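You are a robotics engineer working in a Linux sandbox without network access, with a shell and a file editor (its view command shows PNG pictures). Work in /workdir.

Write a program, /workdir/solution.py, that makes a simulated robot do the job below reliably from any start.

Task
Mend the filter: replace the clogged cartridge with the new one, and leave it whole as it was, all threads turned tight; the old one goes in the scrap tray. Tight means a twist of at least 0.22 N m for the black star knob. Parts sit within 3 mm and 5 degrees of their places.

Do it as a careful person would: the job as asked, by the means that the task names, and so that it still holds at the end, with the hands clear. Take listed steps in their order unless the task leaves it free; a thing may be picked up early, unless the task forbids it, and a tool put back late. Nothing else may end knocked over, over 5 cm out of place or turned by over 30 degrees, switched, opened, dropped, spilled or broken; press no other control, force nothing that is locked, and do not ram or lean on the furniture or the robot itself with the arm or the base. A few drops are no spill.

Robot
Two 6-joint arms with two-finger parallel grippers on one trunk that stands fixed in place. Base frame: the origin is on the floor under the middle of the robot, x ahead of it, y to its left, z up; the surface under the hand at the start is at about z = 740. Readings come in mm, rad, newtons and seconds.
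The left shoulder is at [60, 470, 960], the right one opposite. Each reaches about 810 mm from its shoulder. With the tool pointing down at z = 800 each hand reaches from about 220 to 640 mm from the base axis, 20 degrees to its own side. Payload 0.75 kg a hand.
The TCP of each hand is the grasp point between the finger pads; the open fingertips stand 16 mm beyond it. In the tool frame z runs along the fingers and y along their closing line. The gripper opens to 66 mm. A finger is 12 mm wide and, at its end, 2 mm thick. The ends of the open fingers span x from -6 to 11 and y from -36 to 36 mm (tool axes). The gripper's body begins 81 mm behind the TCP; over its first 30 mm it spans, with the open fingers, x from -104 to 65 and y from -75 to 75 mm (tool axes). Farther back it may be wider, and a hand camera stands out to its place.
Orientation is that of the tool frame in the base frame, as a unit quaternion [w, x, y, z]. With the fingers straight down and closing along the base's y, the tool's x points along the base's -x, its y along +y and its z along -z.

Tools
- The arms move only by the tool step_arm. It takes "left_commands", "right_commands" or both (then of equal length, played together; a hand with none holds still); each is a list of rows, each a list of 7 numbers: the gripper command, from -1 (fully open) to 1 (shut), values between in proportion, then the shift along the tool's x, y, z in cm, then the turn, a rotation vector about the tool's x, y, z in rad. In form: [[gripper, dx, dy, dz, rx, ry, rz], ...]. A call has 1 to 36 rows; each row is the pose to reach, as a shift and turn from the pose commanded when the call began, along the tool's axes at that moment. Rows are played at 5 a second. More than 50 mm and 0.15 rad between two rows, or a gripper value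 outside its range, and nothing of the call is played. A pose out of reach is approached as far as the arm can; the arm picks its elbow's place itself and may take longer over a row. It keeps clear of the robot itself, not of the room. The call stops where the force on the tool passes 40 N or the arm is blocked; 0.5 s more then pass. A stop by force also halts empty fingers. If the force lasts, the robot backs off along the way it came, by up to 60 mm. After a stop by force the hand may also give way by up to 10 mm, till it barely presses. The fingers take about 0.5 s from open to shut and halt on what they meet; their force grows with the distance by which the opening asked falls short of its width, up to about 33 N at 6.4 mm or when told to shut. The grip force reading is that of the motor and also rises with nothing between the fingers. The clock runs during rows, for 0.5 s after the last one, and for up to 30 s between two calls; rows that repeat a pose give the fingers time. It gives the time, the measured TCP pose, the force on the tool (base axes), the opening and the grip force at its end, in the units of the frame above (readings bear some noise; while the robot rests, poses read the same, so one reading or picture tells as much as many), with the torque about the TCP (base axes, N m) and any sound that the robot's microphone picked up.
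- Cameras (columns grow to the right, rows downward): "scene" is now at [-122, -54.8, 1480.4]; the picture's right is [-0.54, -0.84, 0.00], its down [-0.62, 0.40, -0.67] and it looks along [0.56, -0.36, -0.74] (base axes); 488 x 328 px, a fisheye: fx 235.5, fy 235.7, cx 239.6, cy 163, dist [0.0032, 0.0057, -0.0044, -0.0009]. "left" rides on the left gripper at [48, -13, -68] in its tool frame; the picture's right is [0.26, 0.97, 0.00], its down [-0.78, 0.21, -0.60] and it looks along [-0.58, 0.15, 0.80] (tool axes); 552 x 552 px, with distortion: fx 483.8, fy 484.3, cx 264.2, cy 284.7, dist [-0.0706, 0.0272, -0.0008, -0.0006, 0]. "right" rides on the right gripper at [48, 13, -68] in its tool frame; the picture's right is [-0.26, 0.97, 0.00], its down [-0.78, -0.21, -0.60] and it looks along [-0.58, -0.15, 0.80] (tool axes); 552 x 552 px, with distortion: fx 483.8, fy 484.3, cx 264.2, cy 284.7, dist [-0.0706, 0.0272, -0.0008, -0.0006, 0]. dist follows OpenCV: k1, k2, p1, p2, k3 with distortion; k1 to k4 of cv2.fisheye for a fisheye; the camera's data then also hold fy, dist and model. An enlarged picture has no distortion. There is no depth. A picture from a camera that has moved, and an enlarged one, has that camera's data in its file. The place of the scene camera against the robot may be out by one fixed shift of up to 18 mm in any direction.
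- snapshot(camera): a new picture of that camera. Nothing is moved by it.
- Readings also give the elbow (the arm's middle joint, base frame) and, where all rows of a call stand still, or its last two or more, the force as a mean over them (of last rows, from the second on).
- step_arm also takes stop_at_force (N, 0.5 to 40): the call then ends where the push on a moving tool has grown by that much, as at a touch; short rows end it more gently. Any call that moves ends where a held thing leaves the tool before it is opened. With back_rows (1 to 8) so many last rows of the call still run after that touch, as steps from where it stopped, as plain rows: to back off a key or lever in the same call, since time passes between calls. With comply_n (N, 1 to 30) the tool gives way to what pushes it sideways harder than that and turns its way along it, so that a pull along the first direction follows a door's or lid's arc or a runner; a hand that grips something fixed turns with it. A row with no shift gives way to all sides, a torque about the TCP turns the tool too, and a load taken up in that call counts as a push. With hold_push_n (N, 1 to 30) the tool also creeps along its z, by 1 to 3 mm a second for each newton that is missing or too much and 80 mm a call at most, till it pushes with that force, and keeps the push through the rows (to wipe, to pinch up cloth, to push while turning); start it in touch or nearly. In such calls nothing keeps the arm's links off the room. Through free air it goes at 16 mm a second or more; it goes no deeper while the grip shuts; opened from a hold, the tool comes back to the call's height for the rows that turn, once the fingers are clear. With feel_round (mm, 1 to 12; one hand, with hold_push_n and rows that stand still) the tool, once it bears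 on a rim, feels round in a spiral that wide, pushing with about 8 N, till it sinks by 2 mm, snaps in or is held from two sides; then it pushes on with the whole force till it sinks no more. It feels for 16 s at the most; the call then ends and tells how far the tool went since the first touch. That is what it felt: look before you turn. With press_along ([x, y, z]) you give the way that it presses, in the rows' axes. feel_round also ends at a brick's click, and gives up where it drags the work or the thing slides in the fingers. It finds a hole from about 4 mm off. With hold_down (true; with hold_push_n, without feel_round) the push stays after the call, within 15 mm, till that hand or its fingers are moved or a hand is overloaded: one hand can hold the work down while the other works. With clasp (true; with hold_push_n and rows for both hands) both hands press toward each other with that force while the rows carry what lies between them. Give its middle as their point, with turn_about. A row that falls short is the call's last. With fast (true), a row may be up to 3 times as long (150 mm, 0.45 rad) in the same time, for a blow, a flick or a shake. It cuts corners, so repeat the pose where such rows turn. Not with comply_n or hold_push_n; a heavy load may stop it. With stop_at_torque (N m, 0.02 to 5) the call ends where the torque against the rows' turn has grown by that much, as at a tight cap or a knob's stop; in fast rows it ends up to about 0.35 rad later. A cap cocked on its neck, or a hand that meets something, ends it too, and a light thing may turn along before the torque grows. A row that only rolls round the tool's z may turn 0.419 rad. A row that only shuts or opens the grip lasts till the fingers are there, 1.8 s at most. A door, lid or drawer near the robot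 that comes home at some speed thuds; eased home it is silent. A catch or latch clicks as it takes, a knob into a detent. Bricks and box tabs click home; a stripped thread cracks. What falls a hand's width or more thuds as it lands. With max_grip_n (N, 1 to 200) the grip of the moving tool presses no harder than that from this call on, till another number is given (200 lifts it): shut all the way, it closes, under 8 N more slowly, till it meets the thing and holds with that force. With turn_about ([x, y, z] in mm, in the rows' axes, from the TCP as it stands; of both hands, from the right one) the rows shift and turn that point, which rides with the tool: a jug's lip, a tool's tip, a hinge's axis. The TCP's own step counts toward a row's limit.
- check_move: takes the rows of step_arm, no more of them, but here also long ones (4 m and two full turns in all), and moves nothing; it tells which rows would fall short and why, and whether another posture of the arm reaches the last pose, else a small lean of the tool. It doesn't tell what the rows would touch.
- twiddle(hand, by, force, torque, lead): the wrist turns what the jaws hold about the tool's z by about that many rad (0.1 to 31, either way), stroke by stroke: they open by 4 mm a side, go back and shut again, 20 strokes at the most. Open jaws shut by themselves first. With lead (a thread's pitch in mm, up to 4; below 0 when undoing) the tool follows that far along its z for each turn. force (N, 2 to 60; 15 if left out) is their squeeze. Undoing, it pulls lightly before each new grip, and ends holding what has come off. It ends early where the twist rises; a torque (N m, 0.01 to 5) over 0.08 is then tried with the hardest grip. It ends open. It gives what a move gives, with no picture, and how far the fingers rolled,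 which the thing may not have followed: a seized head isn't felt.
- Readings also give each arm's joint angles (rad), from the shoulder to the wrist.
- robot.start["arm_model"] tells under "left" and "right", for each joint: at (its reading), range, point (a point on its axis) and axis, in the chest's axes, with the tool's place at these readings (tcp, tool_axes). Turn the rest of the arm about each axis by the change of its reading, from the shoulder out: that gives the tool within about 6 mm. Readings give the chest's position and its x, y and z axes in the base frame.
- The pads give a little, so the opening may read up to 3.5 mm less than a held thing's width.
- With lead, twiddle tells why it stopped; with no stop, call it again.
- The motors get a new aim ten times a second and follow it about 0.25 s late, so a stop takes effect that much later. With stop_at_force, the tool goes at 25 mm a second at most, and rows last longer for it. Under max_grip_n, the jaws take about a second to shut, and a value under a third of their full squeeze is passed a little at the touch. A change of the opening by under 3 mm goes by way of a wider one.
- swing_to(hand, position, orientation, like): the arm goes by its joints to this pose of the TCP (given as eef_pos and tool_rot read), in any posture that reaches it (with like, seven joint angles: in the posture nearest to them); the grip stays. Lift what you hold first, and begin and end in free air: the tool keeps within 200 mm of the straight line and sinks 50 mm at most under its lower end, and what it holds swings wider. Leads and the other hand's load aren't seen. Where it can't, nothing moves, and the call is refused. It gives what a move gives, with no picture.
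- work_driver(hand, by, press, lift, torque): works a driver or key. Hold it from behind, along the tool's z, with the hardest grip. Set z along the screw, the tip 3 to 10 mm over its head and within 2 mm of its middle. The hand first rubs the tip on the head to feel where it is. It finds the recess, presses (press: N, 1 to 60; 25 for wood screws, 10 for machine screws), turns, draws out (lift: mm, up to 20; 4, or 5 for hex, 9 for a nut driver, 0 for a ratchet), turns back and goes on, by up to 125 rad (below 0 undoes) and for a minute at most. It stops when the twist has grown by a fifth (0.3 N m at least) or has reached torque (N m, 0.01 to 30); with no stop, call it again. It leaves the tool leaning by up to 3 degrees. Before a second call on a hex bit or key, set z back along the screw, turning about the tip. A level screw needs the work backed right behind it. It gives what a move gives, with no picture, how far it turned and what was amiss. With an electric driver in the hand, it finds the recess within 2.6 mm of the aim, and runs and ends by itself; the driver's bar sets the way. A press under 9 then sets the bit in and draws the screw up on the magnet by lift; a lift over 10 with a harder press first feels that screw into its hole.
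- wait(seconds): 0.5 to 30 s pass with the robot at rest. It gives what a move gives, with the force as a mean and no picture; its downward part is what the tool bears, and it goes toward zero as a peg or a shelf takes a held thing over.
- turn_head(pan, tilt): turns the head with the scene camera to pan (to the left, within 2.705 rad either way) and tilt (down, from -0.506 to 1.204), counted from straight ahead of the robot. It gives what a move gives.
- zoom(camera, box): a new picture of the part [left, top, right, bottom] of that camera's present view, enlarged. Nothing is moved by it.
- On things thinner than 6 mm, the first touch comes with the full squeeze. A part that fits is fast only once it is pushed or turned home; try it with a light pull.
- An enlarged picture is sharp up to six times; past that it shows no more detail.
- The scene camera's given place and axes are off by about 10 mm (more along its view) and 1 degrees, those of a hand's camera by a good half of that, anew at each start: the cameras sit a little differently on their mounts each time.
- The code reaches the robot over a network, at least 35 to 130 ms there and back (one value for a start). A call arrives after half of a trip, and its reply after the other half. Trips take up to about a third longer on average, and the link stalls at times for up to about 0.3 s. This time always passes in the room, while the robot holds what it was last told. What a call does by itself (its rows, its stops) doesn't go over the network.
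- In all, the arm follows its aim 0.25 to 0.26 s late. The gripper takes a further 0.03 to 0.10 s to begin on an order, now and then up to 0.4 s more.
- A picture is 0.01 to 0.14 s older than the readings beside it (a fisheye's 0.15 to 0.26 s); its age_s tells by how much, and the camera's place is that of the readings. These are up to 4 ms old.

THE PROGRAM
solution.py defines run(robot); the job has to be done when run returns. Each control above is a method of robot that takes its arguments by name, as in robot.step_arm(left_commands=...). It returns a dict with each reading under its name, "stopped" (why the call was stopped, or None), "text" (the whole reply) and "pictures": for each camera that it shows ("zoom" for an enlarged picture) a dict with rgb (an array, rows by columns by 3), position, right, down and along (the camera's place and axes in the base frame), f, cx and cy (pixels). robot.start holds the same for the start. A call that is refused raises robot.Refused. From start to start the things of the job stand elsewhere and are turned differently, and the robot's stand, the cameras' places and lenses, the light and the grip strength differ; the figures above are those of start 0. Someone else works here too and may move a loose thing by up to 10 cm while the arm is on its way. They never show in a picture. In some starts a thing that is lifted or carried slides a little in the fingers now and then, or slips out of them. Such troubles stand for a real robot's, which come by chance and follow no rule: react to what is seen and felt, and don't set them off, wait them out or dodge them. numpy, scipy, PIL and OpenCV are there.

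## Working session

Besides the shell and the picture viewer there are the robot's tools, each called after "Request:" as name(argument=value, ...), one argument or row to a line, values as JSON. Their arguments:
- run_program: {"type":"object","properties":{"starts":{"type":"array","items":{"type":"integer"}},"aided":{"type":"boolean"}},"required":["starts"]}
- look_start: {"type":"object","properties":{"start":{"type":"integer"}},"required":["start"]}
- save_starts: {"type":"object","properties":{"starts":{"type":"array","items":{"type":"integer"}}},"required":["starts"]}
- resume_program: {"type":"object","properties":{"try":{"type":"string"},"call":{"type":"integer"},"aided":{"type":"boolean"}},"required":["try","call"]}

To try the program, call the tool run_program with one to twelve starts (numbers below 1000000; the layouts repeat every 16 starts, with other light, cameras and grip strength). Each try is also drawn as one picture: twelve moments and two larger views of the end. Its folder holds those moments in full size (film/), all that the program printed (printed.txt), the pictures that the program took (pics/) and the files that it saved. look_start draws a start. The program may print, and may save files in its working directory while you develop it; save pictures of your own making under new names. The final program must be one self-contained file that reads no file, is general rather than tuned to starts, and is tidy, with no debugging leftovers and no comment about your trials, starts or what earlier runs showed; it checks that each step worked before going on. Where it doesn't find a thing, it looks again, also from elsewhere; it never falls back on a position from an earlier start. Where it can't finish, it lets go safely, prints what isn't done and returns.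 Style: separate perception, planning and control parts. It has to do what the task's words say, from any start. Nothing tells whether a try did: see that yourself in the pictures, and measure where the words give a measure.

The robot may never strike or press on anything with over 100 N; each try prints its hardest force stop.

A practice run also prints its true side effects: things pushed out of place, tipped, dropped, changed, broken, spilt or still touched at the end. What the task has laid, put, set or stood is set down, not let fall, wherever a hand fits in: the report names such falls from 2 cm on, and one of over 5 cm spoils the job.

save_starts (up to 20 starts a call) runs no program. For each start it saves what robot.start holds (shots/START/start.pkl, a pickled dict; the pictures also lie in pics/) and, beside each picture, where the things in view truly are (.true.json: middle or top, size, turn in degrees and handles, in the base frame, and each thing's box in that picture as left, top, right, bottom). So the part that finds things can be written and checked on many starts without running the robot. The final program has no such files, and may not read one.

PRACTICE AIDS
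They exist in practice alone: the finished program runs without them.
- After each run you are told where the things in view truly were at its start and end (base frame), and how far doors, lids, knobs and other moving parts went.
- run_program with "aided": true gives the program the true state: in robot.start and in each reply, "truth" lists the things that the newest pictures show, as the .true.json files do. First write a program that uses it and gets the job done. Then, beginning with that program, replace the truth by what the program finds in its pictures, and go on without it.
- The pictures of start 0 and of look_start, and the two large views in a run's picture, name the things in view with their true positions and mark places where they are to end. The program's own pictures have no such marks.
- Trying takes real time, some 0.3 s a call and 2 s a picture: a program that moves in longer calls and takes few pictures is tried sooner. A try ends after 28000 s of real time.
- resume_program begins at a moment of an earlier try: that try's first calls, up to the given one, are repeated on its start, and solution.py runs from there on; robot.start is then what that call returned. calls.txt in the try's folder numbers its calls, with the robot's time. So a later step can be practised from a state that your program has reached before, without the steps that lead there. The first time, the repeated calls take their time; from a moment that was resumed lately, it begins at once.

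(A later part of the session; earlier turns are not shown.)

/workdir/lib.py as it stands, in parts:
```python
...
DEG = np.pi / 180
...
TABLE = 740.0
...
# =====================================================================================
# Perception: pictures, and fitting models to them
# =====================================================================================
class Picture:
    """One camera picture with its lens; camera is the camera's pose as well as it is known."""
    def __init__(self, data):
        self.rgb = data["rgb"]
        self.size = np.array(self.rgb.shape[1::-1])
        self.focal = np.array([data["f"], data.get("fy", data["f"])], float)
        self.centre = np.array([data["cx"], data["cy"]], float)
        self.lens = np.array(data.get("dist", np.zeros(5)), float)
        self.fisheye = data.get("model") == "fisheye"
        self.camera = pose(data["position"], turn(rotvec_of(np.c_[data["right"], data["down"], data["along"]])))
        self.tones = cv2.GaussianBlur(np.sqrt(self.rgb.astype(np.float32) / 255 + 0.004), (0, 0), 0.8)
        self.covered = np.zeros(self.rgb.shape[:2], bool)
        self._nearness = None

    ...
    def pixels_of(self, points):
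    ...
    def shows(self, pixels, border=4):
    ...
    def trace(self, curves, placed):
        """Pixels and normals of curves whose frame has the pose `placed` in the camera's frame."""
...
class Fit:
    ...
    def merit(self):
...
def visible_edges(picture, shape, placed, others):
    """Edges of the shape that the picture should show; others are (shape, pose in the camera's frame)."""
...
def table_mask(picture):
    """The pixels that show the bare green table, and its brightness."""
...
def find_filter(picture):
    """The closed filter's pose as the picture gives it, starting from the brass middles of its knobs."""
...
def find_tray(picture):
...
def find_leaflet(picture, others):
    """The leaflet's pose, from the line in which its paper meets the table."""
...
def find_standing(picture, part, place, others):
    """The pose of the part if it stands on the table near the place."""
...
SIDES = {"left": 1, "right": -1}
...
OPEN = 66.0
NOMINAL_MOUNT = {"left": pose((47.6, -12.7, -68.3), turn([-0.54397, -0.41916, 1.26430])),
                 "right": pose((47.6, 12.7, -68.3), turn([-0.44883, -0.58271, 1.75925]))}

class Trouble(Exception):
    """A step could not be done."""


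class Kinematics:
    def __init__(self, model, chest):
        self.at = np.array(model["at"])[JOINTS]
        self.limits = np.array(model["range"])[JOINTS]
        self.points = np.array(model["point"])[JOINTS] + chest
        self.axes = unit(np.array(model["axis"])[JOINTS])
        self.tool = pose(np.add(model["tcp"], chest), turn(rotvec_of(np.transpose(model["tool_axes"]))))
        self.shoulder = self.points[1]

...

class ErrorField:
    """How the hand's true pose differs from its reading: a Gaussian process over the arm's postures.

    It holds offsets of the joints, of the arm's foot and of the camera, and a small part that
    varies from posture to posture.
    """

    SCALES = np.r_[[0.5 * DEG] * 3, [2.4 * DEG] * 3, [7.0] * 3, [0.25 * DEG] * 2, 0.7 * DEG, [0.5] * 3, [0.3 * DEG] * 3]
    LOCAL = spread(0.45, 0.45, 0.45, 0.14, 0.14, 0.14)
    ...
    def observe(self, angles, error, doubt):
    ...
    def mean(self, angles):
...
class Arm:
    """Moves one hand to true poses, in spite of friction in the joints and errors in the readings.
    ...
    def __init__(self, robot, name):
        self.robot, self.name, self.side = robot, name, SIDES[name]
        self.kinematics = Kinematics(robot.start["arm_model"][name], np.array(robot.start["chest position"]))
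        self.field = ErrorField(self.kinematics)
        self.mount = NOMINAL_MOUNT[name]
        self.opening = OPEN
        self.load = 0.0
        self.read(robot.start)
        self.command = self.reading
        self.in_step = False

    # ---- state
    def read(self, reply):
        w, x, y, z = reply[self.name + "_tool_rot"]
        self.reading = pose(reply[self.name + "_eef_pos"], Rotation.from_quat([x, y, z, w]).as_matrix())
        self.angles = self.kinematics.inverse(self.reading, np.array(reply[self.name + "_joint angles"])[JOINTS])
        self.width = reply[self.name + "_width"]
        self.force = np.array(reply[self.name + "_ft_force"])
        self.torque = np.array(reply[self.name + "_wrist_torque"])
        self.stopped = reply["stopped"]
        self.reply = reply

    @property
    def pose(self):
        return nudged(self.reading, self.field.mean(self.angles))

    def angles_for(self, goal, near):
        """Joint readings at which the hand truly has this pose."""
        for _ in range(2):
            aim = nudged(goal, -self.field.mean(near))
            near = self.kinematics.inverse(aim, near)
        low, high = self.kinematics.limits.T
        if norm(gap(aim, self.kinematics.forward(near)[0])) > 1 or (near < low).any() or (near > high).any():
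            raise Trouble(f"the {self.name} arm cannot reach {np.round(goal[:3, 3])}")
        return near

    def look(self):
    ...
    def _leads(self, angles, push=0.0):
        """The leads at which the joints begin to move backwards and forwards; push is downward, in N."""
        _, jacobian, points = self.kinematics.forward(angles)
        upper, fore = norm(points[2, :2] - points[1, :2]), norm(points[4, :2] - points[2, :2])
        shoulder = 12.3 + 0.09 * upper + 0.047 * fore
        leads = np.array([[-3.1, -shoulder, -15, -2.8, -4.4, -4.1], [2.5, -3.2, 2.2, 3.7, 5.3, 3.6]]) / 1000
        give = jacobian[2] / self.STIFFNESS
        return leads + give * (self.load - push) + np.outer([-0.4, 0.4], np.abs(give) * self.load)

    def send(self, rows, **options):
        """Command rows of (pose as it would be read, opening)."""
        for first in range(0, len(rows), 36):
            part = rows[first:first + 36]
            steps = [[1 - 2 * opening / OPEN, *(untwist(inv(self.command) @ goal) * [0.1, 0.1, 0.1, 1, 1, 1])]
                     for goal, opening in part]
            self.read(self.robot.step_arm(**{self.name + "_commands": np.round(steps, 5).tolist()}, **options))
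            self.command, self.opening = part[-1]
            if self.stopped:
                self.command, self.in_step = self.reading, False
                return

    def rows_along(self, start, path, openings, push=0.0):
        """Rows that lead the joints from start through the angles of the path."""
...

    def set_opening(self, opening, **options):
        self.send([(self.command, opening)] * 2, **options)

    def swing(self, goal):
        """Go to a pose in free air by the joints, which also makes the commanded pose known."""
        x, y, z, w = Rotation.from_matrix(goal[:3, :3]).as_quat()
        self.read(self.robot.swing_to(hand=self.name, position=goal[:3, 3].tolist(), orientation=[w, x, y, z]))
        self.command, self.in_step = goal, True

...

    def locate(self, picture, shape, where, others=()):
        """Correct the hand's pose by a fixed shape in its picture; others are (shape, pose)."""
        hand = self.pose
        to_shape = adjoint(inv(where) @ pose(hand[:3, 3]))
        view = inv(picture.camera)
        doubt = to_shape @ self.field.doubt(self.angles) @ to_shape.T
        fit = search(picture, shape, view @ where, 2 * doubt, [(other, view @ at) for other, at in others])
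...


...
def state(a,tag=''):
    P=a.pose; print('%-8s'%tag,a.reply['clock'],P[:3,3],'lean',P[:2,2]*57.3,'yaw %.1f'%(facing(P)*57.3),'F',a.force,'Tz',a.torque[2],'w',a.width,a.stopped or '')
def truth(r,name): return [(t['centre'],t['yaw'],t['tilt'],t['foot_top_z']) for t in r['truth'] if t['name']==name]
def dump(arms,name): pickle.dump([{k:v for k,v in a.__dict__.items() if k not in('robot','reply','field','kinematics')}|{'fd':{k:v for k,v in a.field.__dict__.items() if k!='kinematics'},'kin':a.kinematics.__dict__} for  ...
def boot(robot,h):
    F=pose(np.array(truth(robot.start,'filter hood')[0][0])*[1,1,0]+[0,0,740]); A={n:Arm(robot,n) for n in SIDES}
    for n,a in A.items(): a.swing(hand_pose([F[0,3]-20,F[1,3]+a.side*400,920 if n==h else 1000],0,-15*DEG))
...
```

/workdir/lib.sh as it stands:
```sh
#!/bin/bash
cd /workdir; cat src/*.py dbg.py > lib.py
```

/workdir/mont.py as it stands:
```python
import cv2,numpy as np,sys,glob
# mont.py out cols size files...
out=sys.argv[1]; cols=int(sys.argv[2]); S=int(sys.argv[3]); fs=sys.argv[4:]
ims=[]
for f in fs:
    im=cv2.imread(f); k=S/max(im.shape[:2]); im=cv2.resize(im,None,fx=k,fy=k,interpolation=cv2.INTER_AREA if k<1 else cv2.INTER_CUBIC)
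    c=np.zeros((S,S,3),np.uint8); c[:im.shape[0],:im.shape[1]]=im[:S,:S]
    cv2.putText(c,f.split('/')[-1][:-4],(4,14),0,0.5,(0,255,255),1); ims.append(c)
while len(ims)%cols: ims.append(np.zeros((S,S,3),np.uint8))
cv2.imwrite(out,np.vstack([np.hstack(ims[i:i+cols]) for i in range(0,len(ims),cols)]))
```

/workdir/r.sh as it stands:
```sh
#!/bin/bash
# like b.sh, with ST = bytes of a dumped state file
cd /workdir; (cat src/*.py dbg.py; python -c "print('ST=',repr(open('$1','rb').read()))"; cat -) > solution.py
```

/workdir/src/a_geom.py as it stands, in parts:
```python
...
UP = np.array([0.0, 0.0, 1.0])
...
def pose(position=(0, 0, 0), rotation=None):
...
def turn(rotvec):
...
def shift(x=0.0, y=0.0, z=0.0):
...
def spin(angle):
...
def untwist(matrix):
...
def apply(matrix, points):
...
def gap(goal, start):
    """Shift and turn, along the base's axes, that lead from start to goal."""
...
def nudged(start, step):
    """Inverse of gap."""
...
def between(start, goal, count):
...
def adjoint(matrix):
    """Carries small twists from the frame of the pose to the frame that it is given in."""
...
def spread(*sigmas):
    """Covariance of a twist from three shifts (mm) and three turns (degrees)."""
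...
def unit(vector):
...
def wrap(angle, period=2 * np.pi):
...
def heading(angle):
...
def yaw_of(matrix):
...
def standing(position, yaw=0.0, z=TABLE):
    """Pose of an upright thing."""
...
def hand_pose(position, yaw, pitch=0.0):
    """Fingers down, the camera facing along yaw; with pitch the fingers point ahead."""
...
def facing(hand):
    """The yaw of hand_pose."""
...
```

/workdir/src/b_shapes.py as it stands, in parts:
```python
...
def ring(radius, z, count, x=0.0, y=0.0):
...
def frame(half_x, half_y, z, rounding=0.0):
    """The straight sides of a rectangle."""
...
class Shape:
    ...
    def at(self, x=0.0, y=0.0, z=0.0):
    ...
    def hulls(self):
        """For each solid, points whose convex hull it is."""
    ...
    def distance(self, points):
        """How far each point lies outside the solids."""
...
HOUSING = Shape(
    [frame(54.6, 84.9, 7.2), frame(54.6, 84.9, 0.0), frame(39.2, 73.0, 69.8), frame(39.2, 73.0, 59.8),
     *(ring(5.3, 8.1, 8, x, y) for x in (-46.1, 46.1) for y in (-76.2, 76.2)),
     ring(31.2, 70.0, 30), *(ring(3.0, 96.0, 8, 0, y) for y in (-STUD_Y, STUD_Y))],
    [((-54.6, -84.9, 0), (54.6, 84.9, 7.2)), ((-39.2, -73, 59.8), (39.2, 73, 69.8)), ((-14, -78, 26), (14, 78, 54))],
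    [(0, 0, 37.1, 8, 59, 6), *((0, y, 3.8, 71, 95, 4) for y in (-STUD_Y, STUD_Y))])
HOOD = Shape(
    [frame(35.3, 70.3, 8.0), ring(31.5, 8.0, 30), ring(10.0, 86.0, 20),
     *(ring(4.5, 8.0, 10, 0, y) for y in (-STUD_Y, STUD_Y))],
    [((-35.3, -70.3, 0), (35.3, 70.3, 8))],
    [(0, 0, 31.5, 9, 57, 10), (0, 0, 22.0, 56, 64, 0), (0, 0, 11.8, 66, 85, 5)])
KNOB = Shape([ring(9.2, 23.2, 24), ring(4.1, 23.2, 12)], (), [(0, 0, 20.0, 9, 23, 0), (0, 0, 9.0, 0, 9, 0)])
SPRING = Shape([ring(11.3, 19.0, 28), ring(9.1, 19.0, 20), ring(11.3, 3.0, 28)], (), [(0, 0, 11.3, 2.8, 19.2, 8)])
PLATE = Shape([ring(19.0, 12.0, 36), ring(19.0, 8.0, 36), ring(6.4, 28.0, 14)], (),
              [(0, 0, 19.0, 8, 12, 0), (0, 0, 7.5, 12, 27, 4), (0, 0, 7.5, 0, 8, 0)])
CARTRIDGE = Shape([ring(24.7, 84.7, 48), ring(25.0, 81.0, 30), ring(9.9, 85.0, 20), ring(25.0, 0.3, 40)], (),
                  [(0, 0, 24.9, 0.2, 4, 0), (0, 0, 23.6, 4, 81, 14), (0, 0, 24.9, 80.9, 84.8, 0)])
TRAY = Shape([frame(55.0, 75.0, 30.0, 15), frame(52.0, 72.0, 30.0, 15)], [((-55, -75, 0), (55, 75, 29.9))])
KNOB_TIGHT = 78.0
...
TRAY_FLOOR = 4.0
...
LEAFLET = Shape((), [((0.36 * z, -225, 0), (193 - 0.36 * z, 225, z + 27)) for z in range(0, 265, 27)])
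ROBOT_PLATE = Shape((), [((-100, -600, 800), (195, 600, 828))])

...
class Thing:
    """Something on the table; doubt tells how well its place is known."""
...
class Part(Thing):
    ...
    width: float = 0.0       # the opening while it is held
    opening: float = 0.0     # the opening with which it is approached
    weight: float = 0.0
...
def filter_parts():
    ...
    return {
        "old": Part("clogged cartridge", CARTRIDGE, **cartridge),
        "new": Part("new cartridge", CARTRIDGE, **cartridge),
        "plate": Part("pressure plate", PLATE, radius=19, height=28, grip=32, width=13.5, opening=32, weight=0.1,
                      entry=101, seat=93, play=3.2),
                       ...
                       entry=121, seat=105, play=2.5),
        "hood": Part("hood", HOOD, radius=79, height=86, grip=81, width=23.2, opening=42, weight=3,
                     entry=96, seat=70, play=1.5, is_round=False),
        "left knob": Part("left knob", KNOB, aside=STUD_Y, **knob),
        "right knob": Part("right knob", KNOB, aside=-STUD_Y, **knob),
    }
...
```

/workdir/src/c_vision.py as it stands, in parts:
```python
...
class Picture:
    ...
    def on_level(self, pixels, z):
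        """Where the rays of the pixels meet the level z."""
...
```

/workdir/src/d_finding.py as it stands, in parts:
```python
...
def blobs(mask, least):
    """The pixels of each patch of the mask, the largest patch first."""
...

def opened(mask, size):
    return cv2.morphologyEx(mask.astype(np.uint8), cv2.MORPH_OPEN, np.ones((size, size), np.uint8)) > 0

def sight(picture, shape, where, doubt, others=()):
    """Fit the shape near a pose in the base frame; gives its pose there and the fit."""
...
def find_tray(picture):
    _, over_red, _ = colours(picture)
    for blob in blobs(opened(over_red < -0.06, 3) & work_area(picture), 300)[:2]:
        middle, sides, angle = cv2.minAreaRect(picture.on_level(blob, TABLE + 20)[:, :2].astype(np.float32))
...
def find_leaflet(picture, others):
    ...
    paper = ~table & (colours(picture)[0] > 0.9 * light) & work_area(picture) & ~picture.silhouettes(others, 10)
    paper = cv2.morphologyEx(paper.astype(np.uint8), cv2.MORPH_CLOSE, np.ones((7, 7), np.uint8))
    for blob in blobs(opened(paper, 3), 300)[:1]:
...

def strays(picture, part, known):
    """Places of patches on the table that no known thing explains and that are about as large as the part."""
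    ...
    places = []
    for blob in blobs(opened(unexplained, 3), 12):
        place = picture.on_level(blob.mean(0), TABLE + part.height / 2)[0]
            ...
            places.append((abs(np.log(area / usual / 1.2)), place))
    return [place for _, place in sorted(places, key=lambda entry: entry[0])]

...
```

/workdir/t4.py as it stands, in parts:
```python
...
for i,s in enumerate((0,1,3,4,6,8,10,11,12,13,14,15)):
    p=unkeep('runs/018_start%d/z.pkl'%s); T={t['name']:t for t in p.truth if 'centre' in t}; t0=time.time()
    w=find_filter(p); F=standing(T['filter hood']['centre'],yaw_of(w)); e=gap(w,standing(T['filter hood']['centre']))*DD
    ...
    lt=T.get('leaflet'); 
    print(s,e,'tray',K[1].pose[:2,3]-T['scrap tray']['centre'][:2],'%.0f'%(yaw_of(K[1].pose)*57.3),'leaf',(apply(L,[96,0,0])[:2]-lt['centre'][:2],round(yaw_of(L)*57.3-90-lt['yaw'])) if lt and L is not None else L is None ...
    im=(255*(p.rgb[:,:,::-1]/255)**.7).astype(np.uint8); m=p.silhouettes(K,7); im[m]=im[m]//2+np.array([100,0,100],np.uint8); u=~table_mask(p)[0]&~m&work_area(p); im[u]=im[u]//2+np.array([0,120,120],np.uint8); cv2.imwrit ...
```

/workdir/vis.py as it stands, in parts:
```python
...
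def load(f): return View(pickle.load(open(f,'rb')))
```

View /workdir/tmp/a.png

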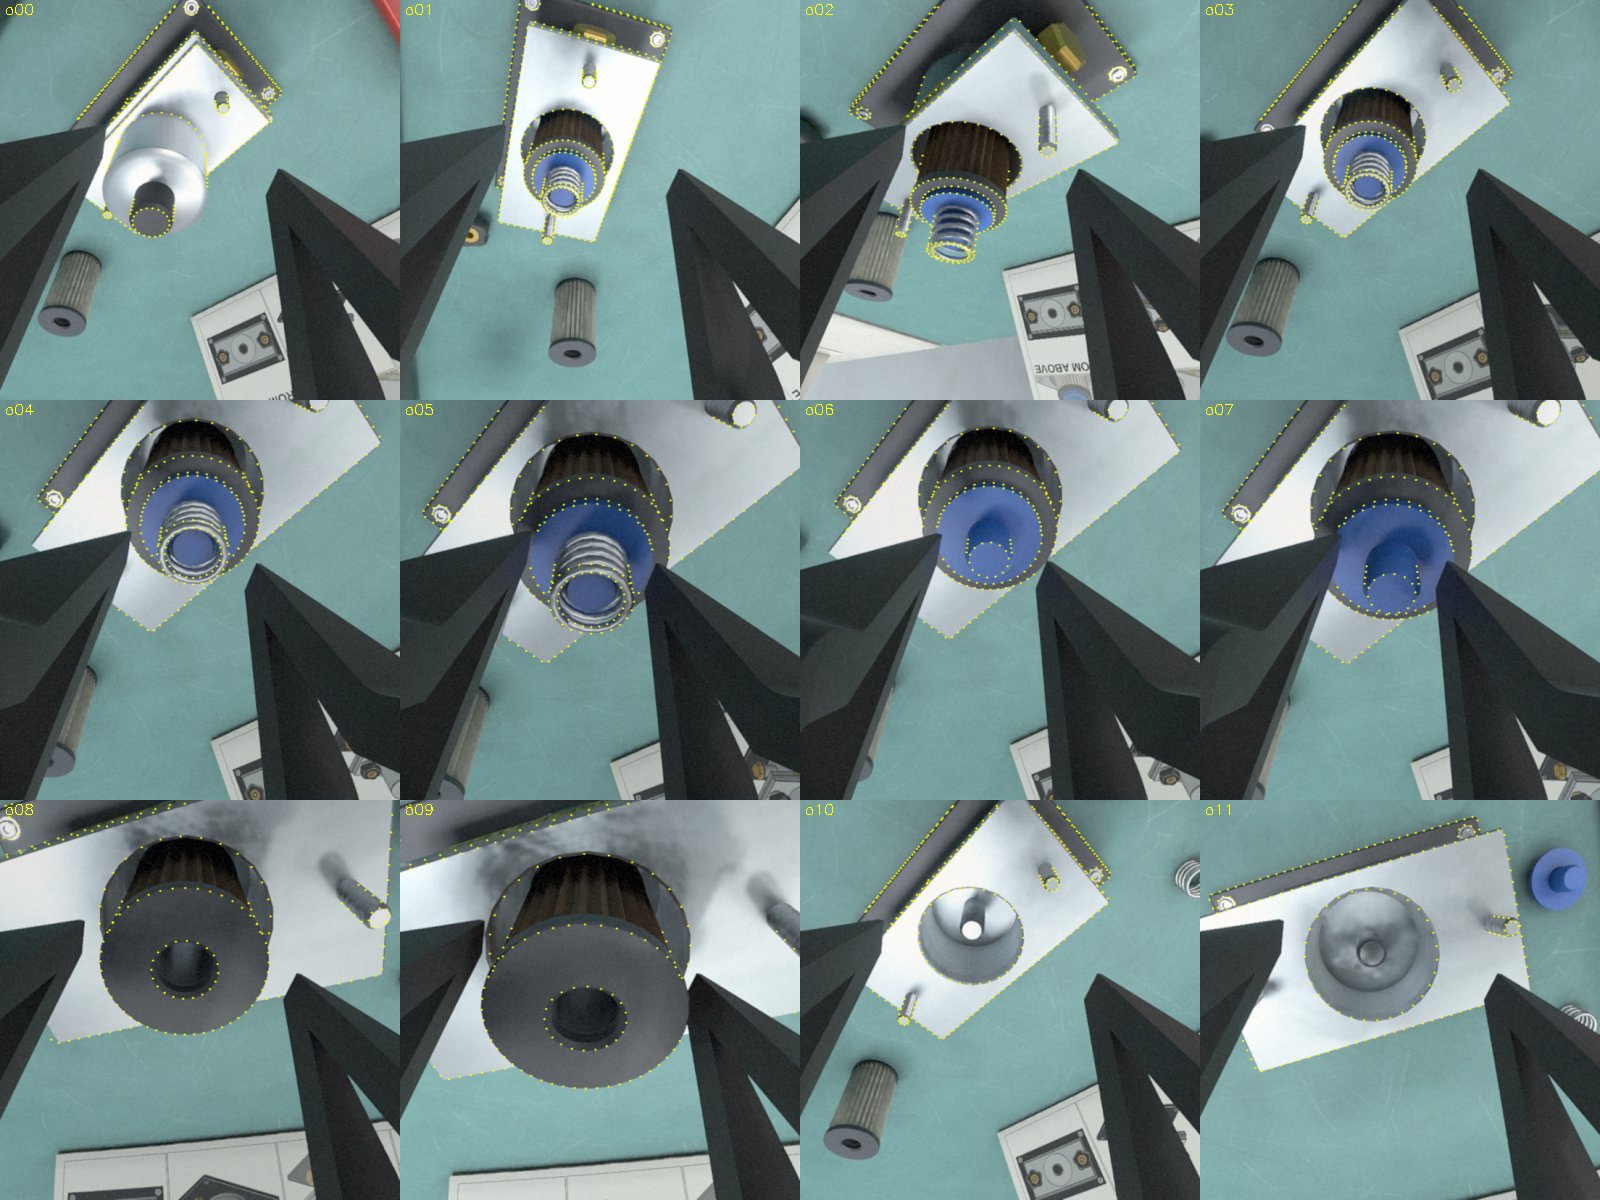

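```bash
cd /workdir && rm tmp/o??.png; sed -i "s/T={t\['name'\]:t for t in p.truth if 'centre' in t}/T={t['name']:t for t in json.load(open('shots\/%d\/pics\/000_scene.true.json'%s))['things'] if 'centre' in t}/; s/T\['scrap tray'\]\['centre'\]\[:2\]/F[:2,3]-[80,250]/" t4.py; python t4.py; python mont.py tmp/a.png 4 330 tmp/o??.png
```

```text
0 [ 8.45 11.05 11.68  0.9  -0.88  0.83] tray [-4.91  1.13] 1 leaf (array([  1.38, -14.7 ]), 1) cart [array([ 3.85, -1.55])] [ 1.49 -1.5 ] 0.2s
1 [-5.98 11.98  5.1   0.12 -0.04  0.06] tray [-2.32  1.15] 0 leaf (array([ 3.13, 44.86]), -1) cart [array([2.63, 0.71]), array([286.82, 143.36])] [0.27 0.82] 0.1s
3 [ 4.13  7.39  3.81 -1.27 -0.11  1.48] tray [-8.44  2.39] 1 leaf False cart [array([8.18, 1.43])] [6.01 0.59] 0.1s
4 [-17.92   9.77  15.71   0.11  -0.18   0.64] tray [-5.1   0.54] 0 leaf False cart [array([-111.22,  -34.79]), array([ 0.19, -2.4 ])] None 0.1s
6 [ -2.22 -18.85   6.56  -1.15  -0.62  -0.34] tray [-1.01 -1.01] -1 leaf (array([ 24.88, -18.08]), -11) cart [array([ 1.45, -0.29])] [-1.18 -0.01] 0.1s
8 [ 8.04 -0.63  5.68 -0.25 -1.37 -0.34] tray [-1.51  1.56] -0 leaf False cart [array([1.08, 1.17])] [-1.95  1.01] 0.1s
10 [ 11.53 -14.7   -0.12  -0.06  -0.19  -0.1 ] tray [-1.14 -0.52] -0 leaf (array([ 2.03, 14.39]), 0) cart [array([ 3.14, -0.61])] [-1.28 -0.9 ] 0.1s
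11 [24.8  -9.03 16.56 -0.86 -1.25 -0.99] tray [ 2.98 -0.29] -1 leaf (array([ 4.5 , 19.22]), -1) cart [array([18.53, -9.68])] [-3.2  0.5] 0.1s
12 [-4.7  -6.57  6.95  0.02 -0.39 -0.11] tray [-2.92 -0.44] -0 leaf (array([-1.22, -0.46]), 0) cart [array([1.21, 1.41])] [-4.03  1.75] 0.1s
13 [-5.21  8.28 16.78  0.03 -0.81 -0.24] tray [0.16 1.01] 0 leaf True cart [array([-146.73,  159.09]), array([1.87, 1.34]), array([286.8, -43.9])] None 0.1s
14 [ -3.02   3.48 -11.97   0.21   0.04   1.11] tray [-4.27  0.68] 0 leaf (array([7.34, 6.88]), -1) cart [array([-14.95,  14.01]), array([ 33.18, -13.6 ])] [3.97 2.23] 0.2s
15 [-14.66 -13.5   13.55  -0.39   0.19  -0.79] tray [ 2.48 -1.19] -2 leaf (array([ -0.18, -10.91]), -1) cart [array([6.95, 0.8 ])] [-0.18 -2.26] 0.1s
```

View /workdir/tmp/a.png

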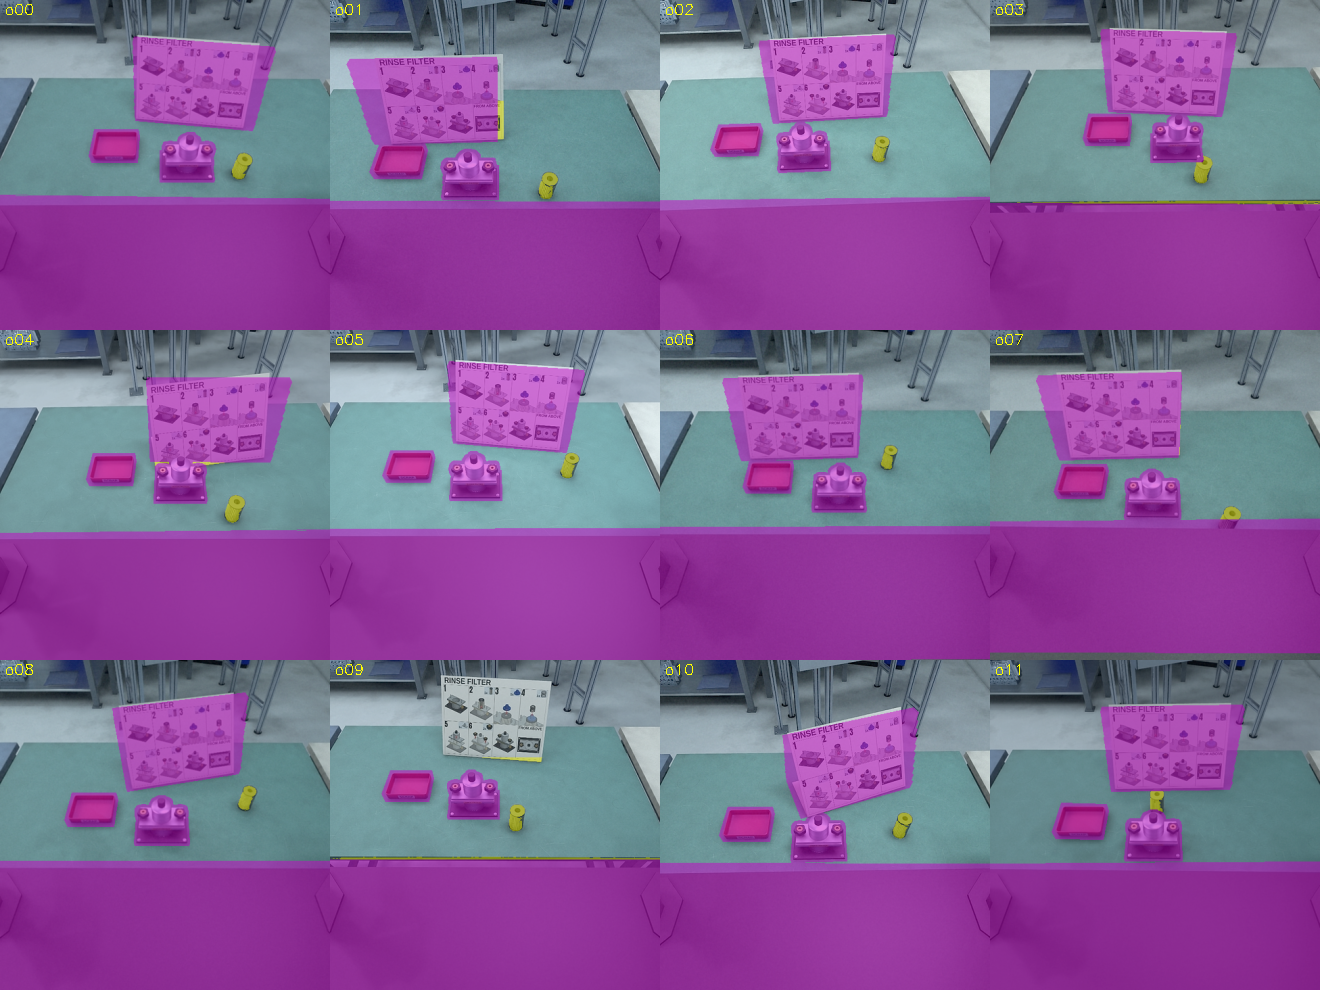

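```bash
cd /workdir && python - <<'E'
s=open('src/d_finding.py').read()
a=s.index('def opened('); b=s.index('def sight(')
s=s[:a]+'''def cleaned(mask, gaps=3):
    """The mask with its gaps closed and its specks removed."""
    closed = cv2.morphologyEx(mask.astype(np.uint8), cv2.MORPH_CLOSE, np.ones((gaps, gaps), np.uint8))
    return cv2.morphologyEx(closed, cv2.MORPH_OPEN, np.ones((3, 3), np.uint8)) > 0


'''+s[b:]
s=s.replace('blobs(opened(over_red < -0.06, 3)','blobs(cleaned(over_red < -0.06)')
a=s.index('    paper = cv2.morph'); b=s.index('def strays(')
s=s[:a]+'''    for blob in blobs(cleaned(paper, 7), 300)[:1]:
        lowest = np.array([(column, blob[blob[:, 0] == column, 1].max()) for column in np.unique(blob[:, 0])])
        foot = picture.on_level(lowest, TABLE)
        normals = np.array([heading(yaw * DEG) for yaw in range(-45, 46)])
        levels = normals @ foot.T
        support = (np.abs(levels[:, :, None] - levels[:, None]) < 4).sum(2)
        best, point = np.unravel_index(support.argmax(), support.shape)
        line_pose = standing(foot[point], np.arctan2(normals[best, 1], normals[best, 0]))
        behind, along, _ = apply(inv(line_pose), picture.on_level(blob, TABLE)).T
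        along = along[np.abs(behind) < 70]
        if np.ptp(along) > 200:
            return line_pose @ shift(y=(along.min() + along.max()) / 2)
    return None


'''+s[b:]
a=s.index('    for blob in blobs(opened(unexplained'); b=s.index('    return [place for _')
s=s[:a]+'''    for blob in blobs(cleaned(unexplained), 12):
        place = picture.on_level(blob.mean(0), TABLE + part.height / 2)[0]
        scale = norm(place - picture.camera[:3, 3]) / picture.focal[0]
        size = len(blob) * scale ** 2 / usual
        if 0.2 < size < 3.5 and np.ptp(blob, axis=0).max() * scale < 2 * np.hypot(2 * part.radius, part.height):
            places.append((abs(np.log(size / 1.2)), place))
'''+s[b:]
open('src/d_finding.py','w').write(s)
E
./lib.sh; python t4.py | cut -d']' -f3-
```

```text
 1 leaf (array([2.9 , 1.41]), 1) cart [array([ 3.73, -1.56])] [ 1.51 -1.5 ] 0.2s
 0 leaf (array([ 3.19, 14.1 ]), -1) cart [array([1.82, 0.92])] [0.24 0.84] 0.2s
 1 leaf False cart [array([8.21, 1.26])] [6.01 0.59] 0.1s
 0 leaf False cart [array([ 0.06, -2.27])] [ 1.48 -2.22] 0.1s
 -1 leaf (array([  5.13, -16.63]), -1) cart [array([ 1.37, -0.33])] [-1.18 -0.03] 0.1s
 -0 leaf False cart [array([0.81, 1.14])] [-1.96  1.01] 0.1s
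 -0 leaf (array([3.74, 3.32]), 0) cart [array([ 2.7 , -0.57])] [-1.31 -0.88] 0.1s
 -1 leaf (array([5.65, 4.44]), -1) cart [array([18.53, -9.68])] [-3.2  0.5] 0.1s
 -0 leaf (array([  2.66, -12.55]), 0) cart [array([0.21, 1.45])] [-4.06  1.75] 0.1s
 0 leaf True cart [array([1.79, 1.03]), array([286.8, -43.9])] [-0.64  0.05] 0.1s
 0 leaf (array([ 12.99, -11.13]), 1) cart [array([6.8 , 1.39])] [4.45 1.97] 0.2s
 -2 leaf (array([ 1.29, -8.35]), -1) cart [array([8.27, 0.65])] [-0.15 -2.27] 0.2s
```

```bash
cd /workdir && git init -q 2>/dev/null; mv src/e_arm.py src/f_arm.py; sed -i 's/ROBOT_PLATE = Shape((), \[((-100, -600, 800)/ROBOT_PLATE = Shape((), [((-100, -600, TABLE)/' src/b_shapes.py; sed -i 's/height=86, grip=81/height=86, grip=84/' src/b_shapes.py
cat > src/e_plan.py <<'E'

# =====================================================================================
# Planning
# =====================================================================================

REACH = 591.0            # from the shoulder to the wrist
HAND_LENGTH = 200.0      # from the wrist to the TCP
HOVER = 45.0             # a hand looks at a part from this far over its grasp
OVER_LOOSE_THINGS = TABLE + 103
STROKE = 0.8             # the hood's dome leaves the fingers room to turn a knob this far
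FACINGS = np.arange(-180, 180, 7.5) * DEG
PITCHES = np.arange(0, 41, 5) * DEG


class Trouble(Exception):
    """A step could not be done."""


class Bench:
    """What is known of the things on the table."""

    def __init__(self):
        self.parts = filter_parts()
        self.housing = Thing("housing", HOUSING)
        self.tray = Thing("scrap tray", TRAY)
        self.leaflet = Thing("leaflet", LEAFLET)
        self.robot_plate = Thing("robot", ROBOT_PLATE, np.eye(4))
        self.overview = self.bare = None

    def things(self, *without):
        everything = [self.housing, self.tray, self.leaflet, self.robot_plate, *self.parts.values()]
        return [thing for thing in everything if thing.pose is not None and thing not in without]

    def seat_of(self, part):
        return self.housing.pose @ shift(0, part.aside, part.seat)

    def is_fitted(self, part):
        if part.pose is None:
            return False
        x, y, z = apply(inv(self.seat_of(part)), part.pose[:3, 3])
        return np.hypot(x, y) < 6 and -10 < z < 4

    def landmark(self):
        """The filter as one rigid thing, and the things that it stands for."""
        hood = self.parts["hood"]
        if self.is_fitted(hood):
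            return Thing("filter", HOUSING + HOOD.at(z=hood.seat), self.housing.pose), (self.housing, hood)
        return self.housing, (self.housing,)

    def room(self, points, *without):
        """How far each point is from the things."""
        return np.min([thing.shape.distance(apply(inv(thing.pose), points)) for thing in self.things(*without)], 0)

    def is_bare(self, points):
        pixels = self.overview.pixels_of(points)
        column, row = np.moveaxis(np.clip(pixels, 0, self.overview.size - 1).astype(int), -1, 0)
        return self.overview.shows(pixels) & self.bare[row, column]


def hand_points(opening):
    """Points on the fingers, the gripper's body and the camera, in the tool frame."""
    points = [(x, side * (opening / 2 + y), 16 - back)
              for back in (0, 13, 26, 39, 52, 74, 97) for side in (-1, 1) for y in (0, 2 + 0.445 * back)
              for x in np.linspace(max(-2 - 0.365 * back, -25), min(9 + 0.2 * back, 23), 3)]
    body = np.mgrid[-104:65:7j, -75:75:6j, -111:-81:2j].reshape(3, -1).T
    camera = np.mgrid[25:90:3j, -45:45:4j, -81:-50:2j].reshape(3, -1).T
    return np.vstack([points, body, camera])


def clearance(bench, hands, points, *without):
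    """For each pose of the hand, the least distance of its points from the things and the table."""
    placed = np.array([apply(hand, points) for hand in hands])
    return np.minimum(bench.room(placed, *without), placed[..., 2] - TABLE).min(1)


def posture_costs(shoulder, hands):
    """How awkward each pose is for the arm; infinite where it is out of reach."""
    hands = np.array(hands)
    wrists = hands[:, :3, 3] - HAND_LENGTH * hands[:, :3, 2] - shoulder
    stretch = norm(wrists, axis=1)
    roll = np.abs(wrap(np.array([facing(hand) for hand in hands]) - np.arctan2(wrists[:, 1], wrists[:, 0])))
    costs = 0.5 * (np.maximum(stretch - 540, 0) / 50) ** 2 + 0.2 * roll ** 2
    return np.where((stretch > REACH) | (roll > 2.8) | (norm(wrists[:, :2], axis=1) < 150), np.inf, costs)


def least_pitch(arm, position, yaw):
    """The most upright pose with this place and facing that the arm reaches with ease."""
    hands = [hand_pose(position, yaw, pitch) for pitch in PITCHES]
    return hands[np.argmin(posture_costs(arm.shoulder, hands) + 1.5 * PITCHES)]


def lift_over(bench, part, foot):
    """How far the hand has to rise from a grasp at this place to be free to leave."""
    clear = OVER_LOOSE_THINGS + 8
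    if norm(foot[:2] - bench.housing.pose[:2, 3]) < 90:
        clear = max(clear, TABLE + part.entry + 15, TABLE + 145 * (not part.is_round))
    return max(clear - foot[2], HOVER)


def grasp_costs(bench, arm, part, foot, pitch, facings=FACINGS):
    """The cost of each facing for holding the part with its foot at this place."""
    hands = np.array([hand_pose(foot + UP * part.grip, yaw, pitch) for yaw in facings])
    costs = np.maximum(posture_costs(arm.shoulder, hands),
                       posture_costs(arm.shoulder, shift(z=lift_over(bench, part, foot)) @ hands))
    within = np.isfinite(costs)
    if within.any():
        room = clearance(bench, hands[within], hand_points(part.opening), part)
        costs[within] += np.where(room < 1.5, np.inf, np.maximum(14 - room, 0) / 6)
    return costs


@dataclass
class Hold:
    """How an arm takes a part; for a carry also where it brings it, and facing which way."""
    cost: float = np.inf
    arm: object = None
    pitch: float = 0.0
    facing: float = 0.0
    target: np.ndarray = None
    last_facing: float = 0.0


def cheapest(holds):
    return min(holds, key=lambda hold: hold.cost, default=Hold())


def plan_turning(bench, arms, knob):
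    """The hold with which a knob on its stud can be turned to both sides."""
    holds = []
    for arm in arms:
        for pitch in PITCHES[:7]:
            costs = np.max([grasp_costs(bench, arm, knob, knob.pose[:3, 3], pitch, FACINGS + end)
                            for end in (-STROKE / 2, 0, STROKE / 2)], 0)
            holds.append(Hold(costs.min() + 1.5 * (pitch > 0) + 3 * pitch, arm, pitch, FACINGS[costs.argmin()]))
    return cheapest(holds)


def plan_carry(bench, arms, part, targets):
    """The best way to bring the part to one of the (cost, pose) that targets(arm) offers."""
    holds = []
    for arm in [arm for arm in arms if arm.held is part] or arms:
        offers = targets(arm)
        for pitch in [pitch_of(arm.pose)] if arm.held is part else PITCHES:
            if cheapest(holds).cost < 2.5 * pitch:
                break
            if arm.held is part:
                facings, first = np.array([facing(arm.pose)]), np.zeros(1)
            else:
                facings, first = FACINGS, grasp_costs(bench, arm, part, part.pose[:3, 3], pitch)
            for extra, target in offers if np.isfinite(first.min()) else ():
                if part.is_round:
                    last = grasp_costs(bench, arm, part, target[:3, 3], pitch)
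                    cost, yaws = first.min() + last.min(), (facings[first.argmin()], FACINGS[last.argmin()])
                else:
                    # Seen from its long side, the hood shows both its holes.
                    ends = wrap(facings + yaw_of(target) - yaw_of(part.pose))
                    both = (first + grasp_costs(bench, arm, part, target[:3, 3], pitch, ends)
                            + 2.5 * wrap(facings - yaw_of(part.pose), np.pi) ** 2)
                    cost, yaws = both.min(), (facings[both.argmin()], ends[both.argmin()])
                holds.append(Hold(cost + extra + 2.5 * pitch, arm, pitch, yaws[0], target, yaws[1]))
    return cheapest(holds)


def spots_aside(bench, part, shoulders):
    """A few (cost, pose) on the bare table, clear of everything and handy for these shoulders."""
    grid = np.mgrid[260:560:20, -440:441:20, TABLE:TABLE + 1].reshape(3, -1).T
    yaw = yaw_of(bench.housing.pose)
    outline = ring(part.radius, 0, 12)[:, :3] if part.is_round else apply(spin(yaw), frame(36, 71, 0)[::4, :3])
    room = bench.room(grid[:, None] + outline + UP * 5, part).min(1)
    bare = bench.is_bare(grid[:, None] + np.vstack([outline / 2, outline + 25 * unit(outline)])).mean(1)
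    costs = norm(grid - part.pose[:3, 3], axis=1) / 300 + np.maximum(80 - room, 0) / 30
    for shoulder in shoulders:
        costs += np.maximum(norm((grid - shoulder)[:, :2], axis=1) - 440, 0) / 100
    costs[(room < 25) | (bare < 0.95)] = np.inf
    spots = []
    while len(spots) < 3 and np.isfinite(costs.min()):
        best = costs.argmin()
        spots.append((costs[best], standing(grid[best], yaw)))
        costs[norm(grid - grid[best], axis=1) < 50] = np.inf
    return spots


def plan_route(bench, arm, goal):
    """Poses that lead the hand up, across and down to the goal."""
    start, points = arm.pose, hand_points(max(arm.width, arm.opening))
    if arm.held:
        points = np.vstack([points, apply(arm.grip, np.vstack(arm.held.shape.hulls()))])
    outward = np.arctan2(*(bench.housing.pose[:3, 3] - arm.shoulder)[1::-1])
    swivel = wrap(facing(goal) - outward) - wrap(facing(start) - outward)
    if norm(gap(goal, start)[:2]) < 25 and abs(swivel) < 0.3:
        level = max(start[2, 3], goal[2, 3])
        return [shift(z=level - end[2, 3]) @ end for end in (start, goal)] + [goal]
    routes = []
    for level in np.arange(OVER_LOOSE_THINGS, TABLE + 250, 8):
        up, over = (shift(z=max(level - apply(end, points)[:, 2].min(), 0)) @ end for end in (start, goal))
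        middle = nudged(up, gap(over, up) / 2)
        if abs(swivel) > 2.5:
            middle[:3, :3] = turn(UP * swivel / 2) @ up[:3, :3]
        count = int(norm(gap(over, up)[:3]) / 30 + abs(swivel) / 0.4) + 1
        across = [up, *between(up, middle, count), *between(middle, over, count)]
        if not np.isfinite(posture_costs(arm.shoulder, [shift(z=-12) @ hand for hand in across]).max()) and routes:
            break
        routes.append((clearance(bench, across, points, arm.held).min(), [up, middle, over, goal]))
        if routes[-1][0] >= 16:
            break
    room, route = max(routes, key=lambda entry: entry[0])
    if room < 4:
        raise Trouble(f"there is no clear way for the {arm.name} hand")
    return route
E
python - <<'E'
s=open('src/a_geom.py').read()
s=s.rstrip()+'''


def pitch_of(hand):
    return np.arctan2(hand[:3, 2] @ heading(facing(hand)), -hand[2, 2])

'''
open('src/a_geom.py','w').write(s)
s=open('src/f_arm.py').read()
s=s.replace('''class Trouble(Exception):
    """A step could not be done."""


''','')
s=s.replace('''        self.load = 0.0
        self.read(robot.start)
        self.command = self.reading
        self.in_step = False
''','''        self.held = None          # the part in the fingers
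        self.grip = None          # its pose in the tool frame
        self.read(robot.start)
        self.command = self.reading
''')
s=s.replace('''        self.reply = reply

''','''        self.reply = reply
        if self.held:
            self.held.pose = self.pose @ self.grip

''')
s=s.replace('''    def angles_for(''','''    @property
    def shoulder(self):
        """The shoulder's place, corrected as the wrist's is."""
        wrist = (0, 0, -HAND_LENGTH)
        return self.kinematics.shoulder + apply(self.pose, wrist) - apply(self.reading, wrist)

    def angles_for(''')
s=s.replace('''        give = jacobian[2] / self.STIFFNESS
        return leads + give * (self.load - push) + np.outer([-0.4, 0.4], np.abs(give) * self.load)''','''        give, load = jacobian[2] / self.STIFFNESS, self.held.weight if self.held else 0.0
        return leads + give * (load - push) + np.outer([-0.4, 0.4], np.abs(give) * load)''')
s=s.replace("self.command, self.in_step = self.reading, False","self.command = self.reading")
s=s.replace("self.command, self.in_step = goal, True","self.command = goal")
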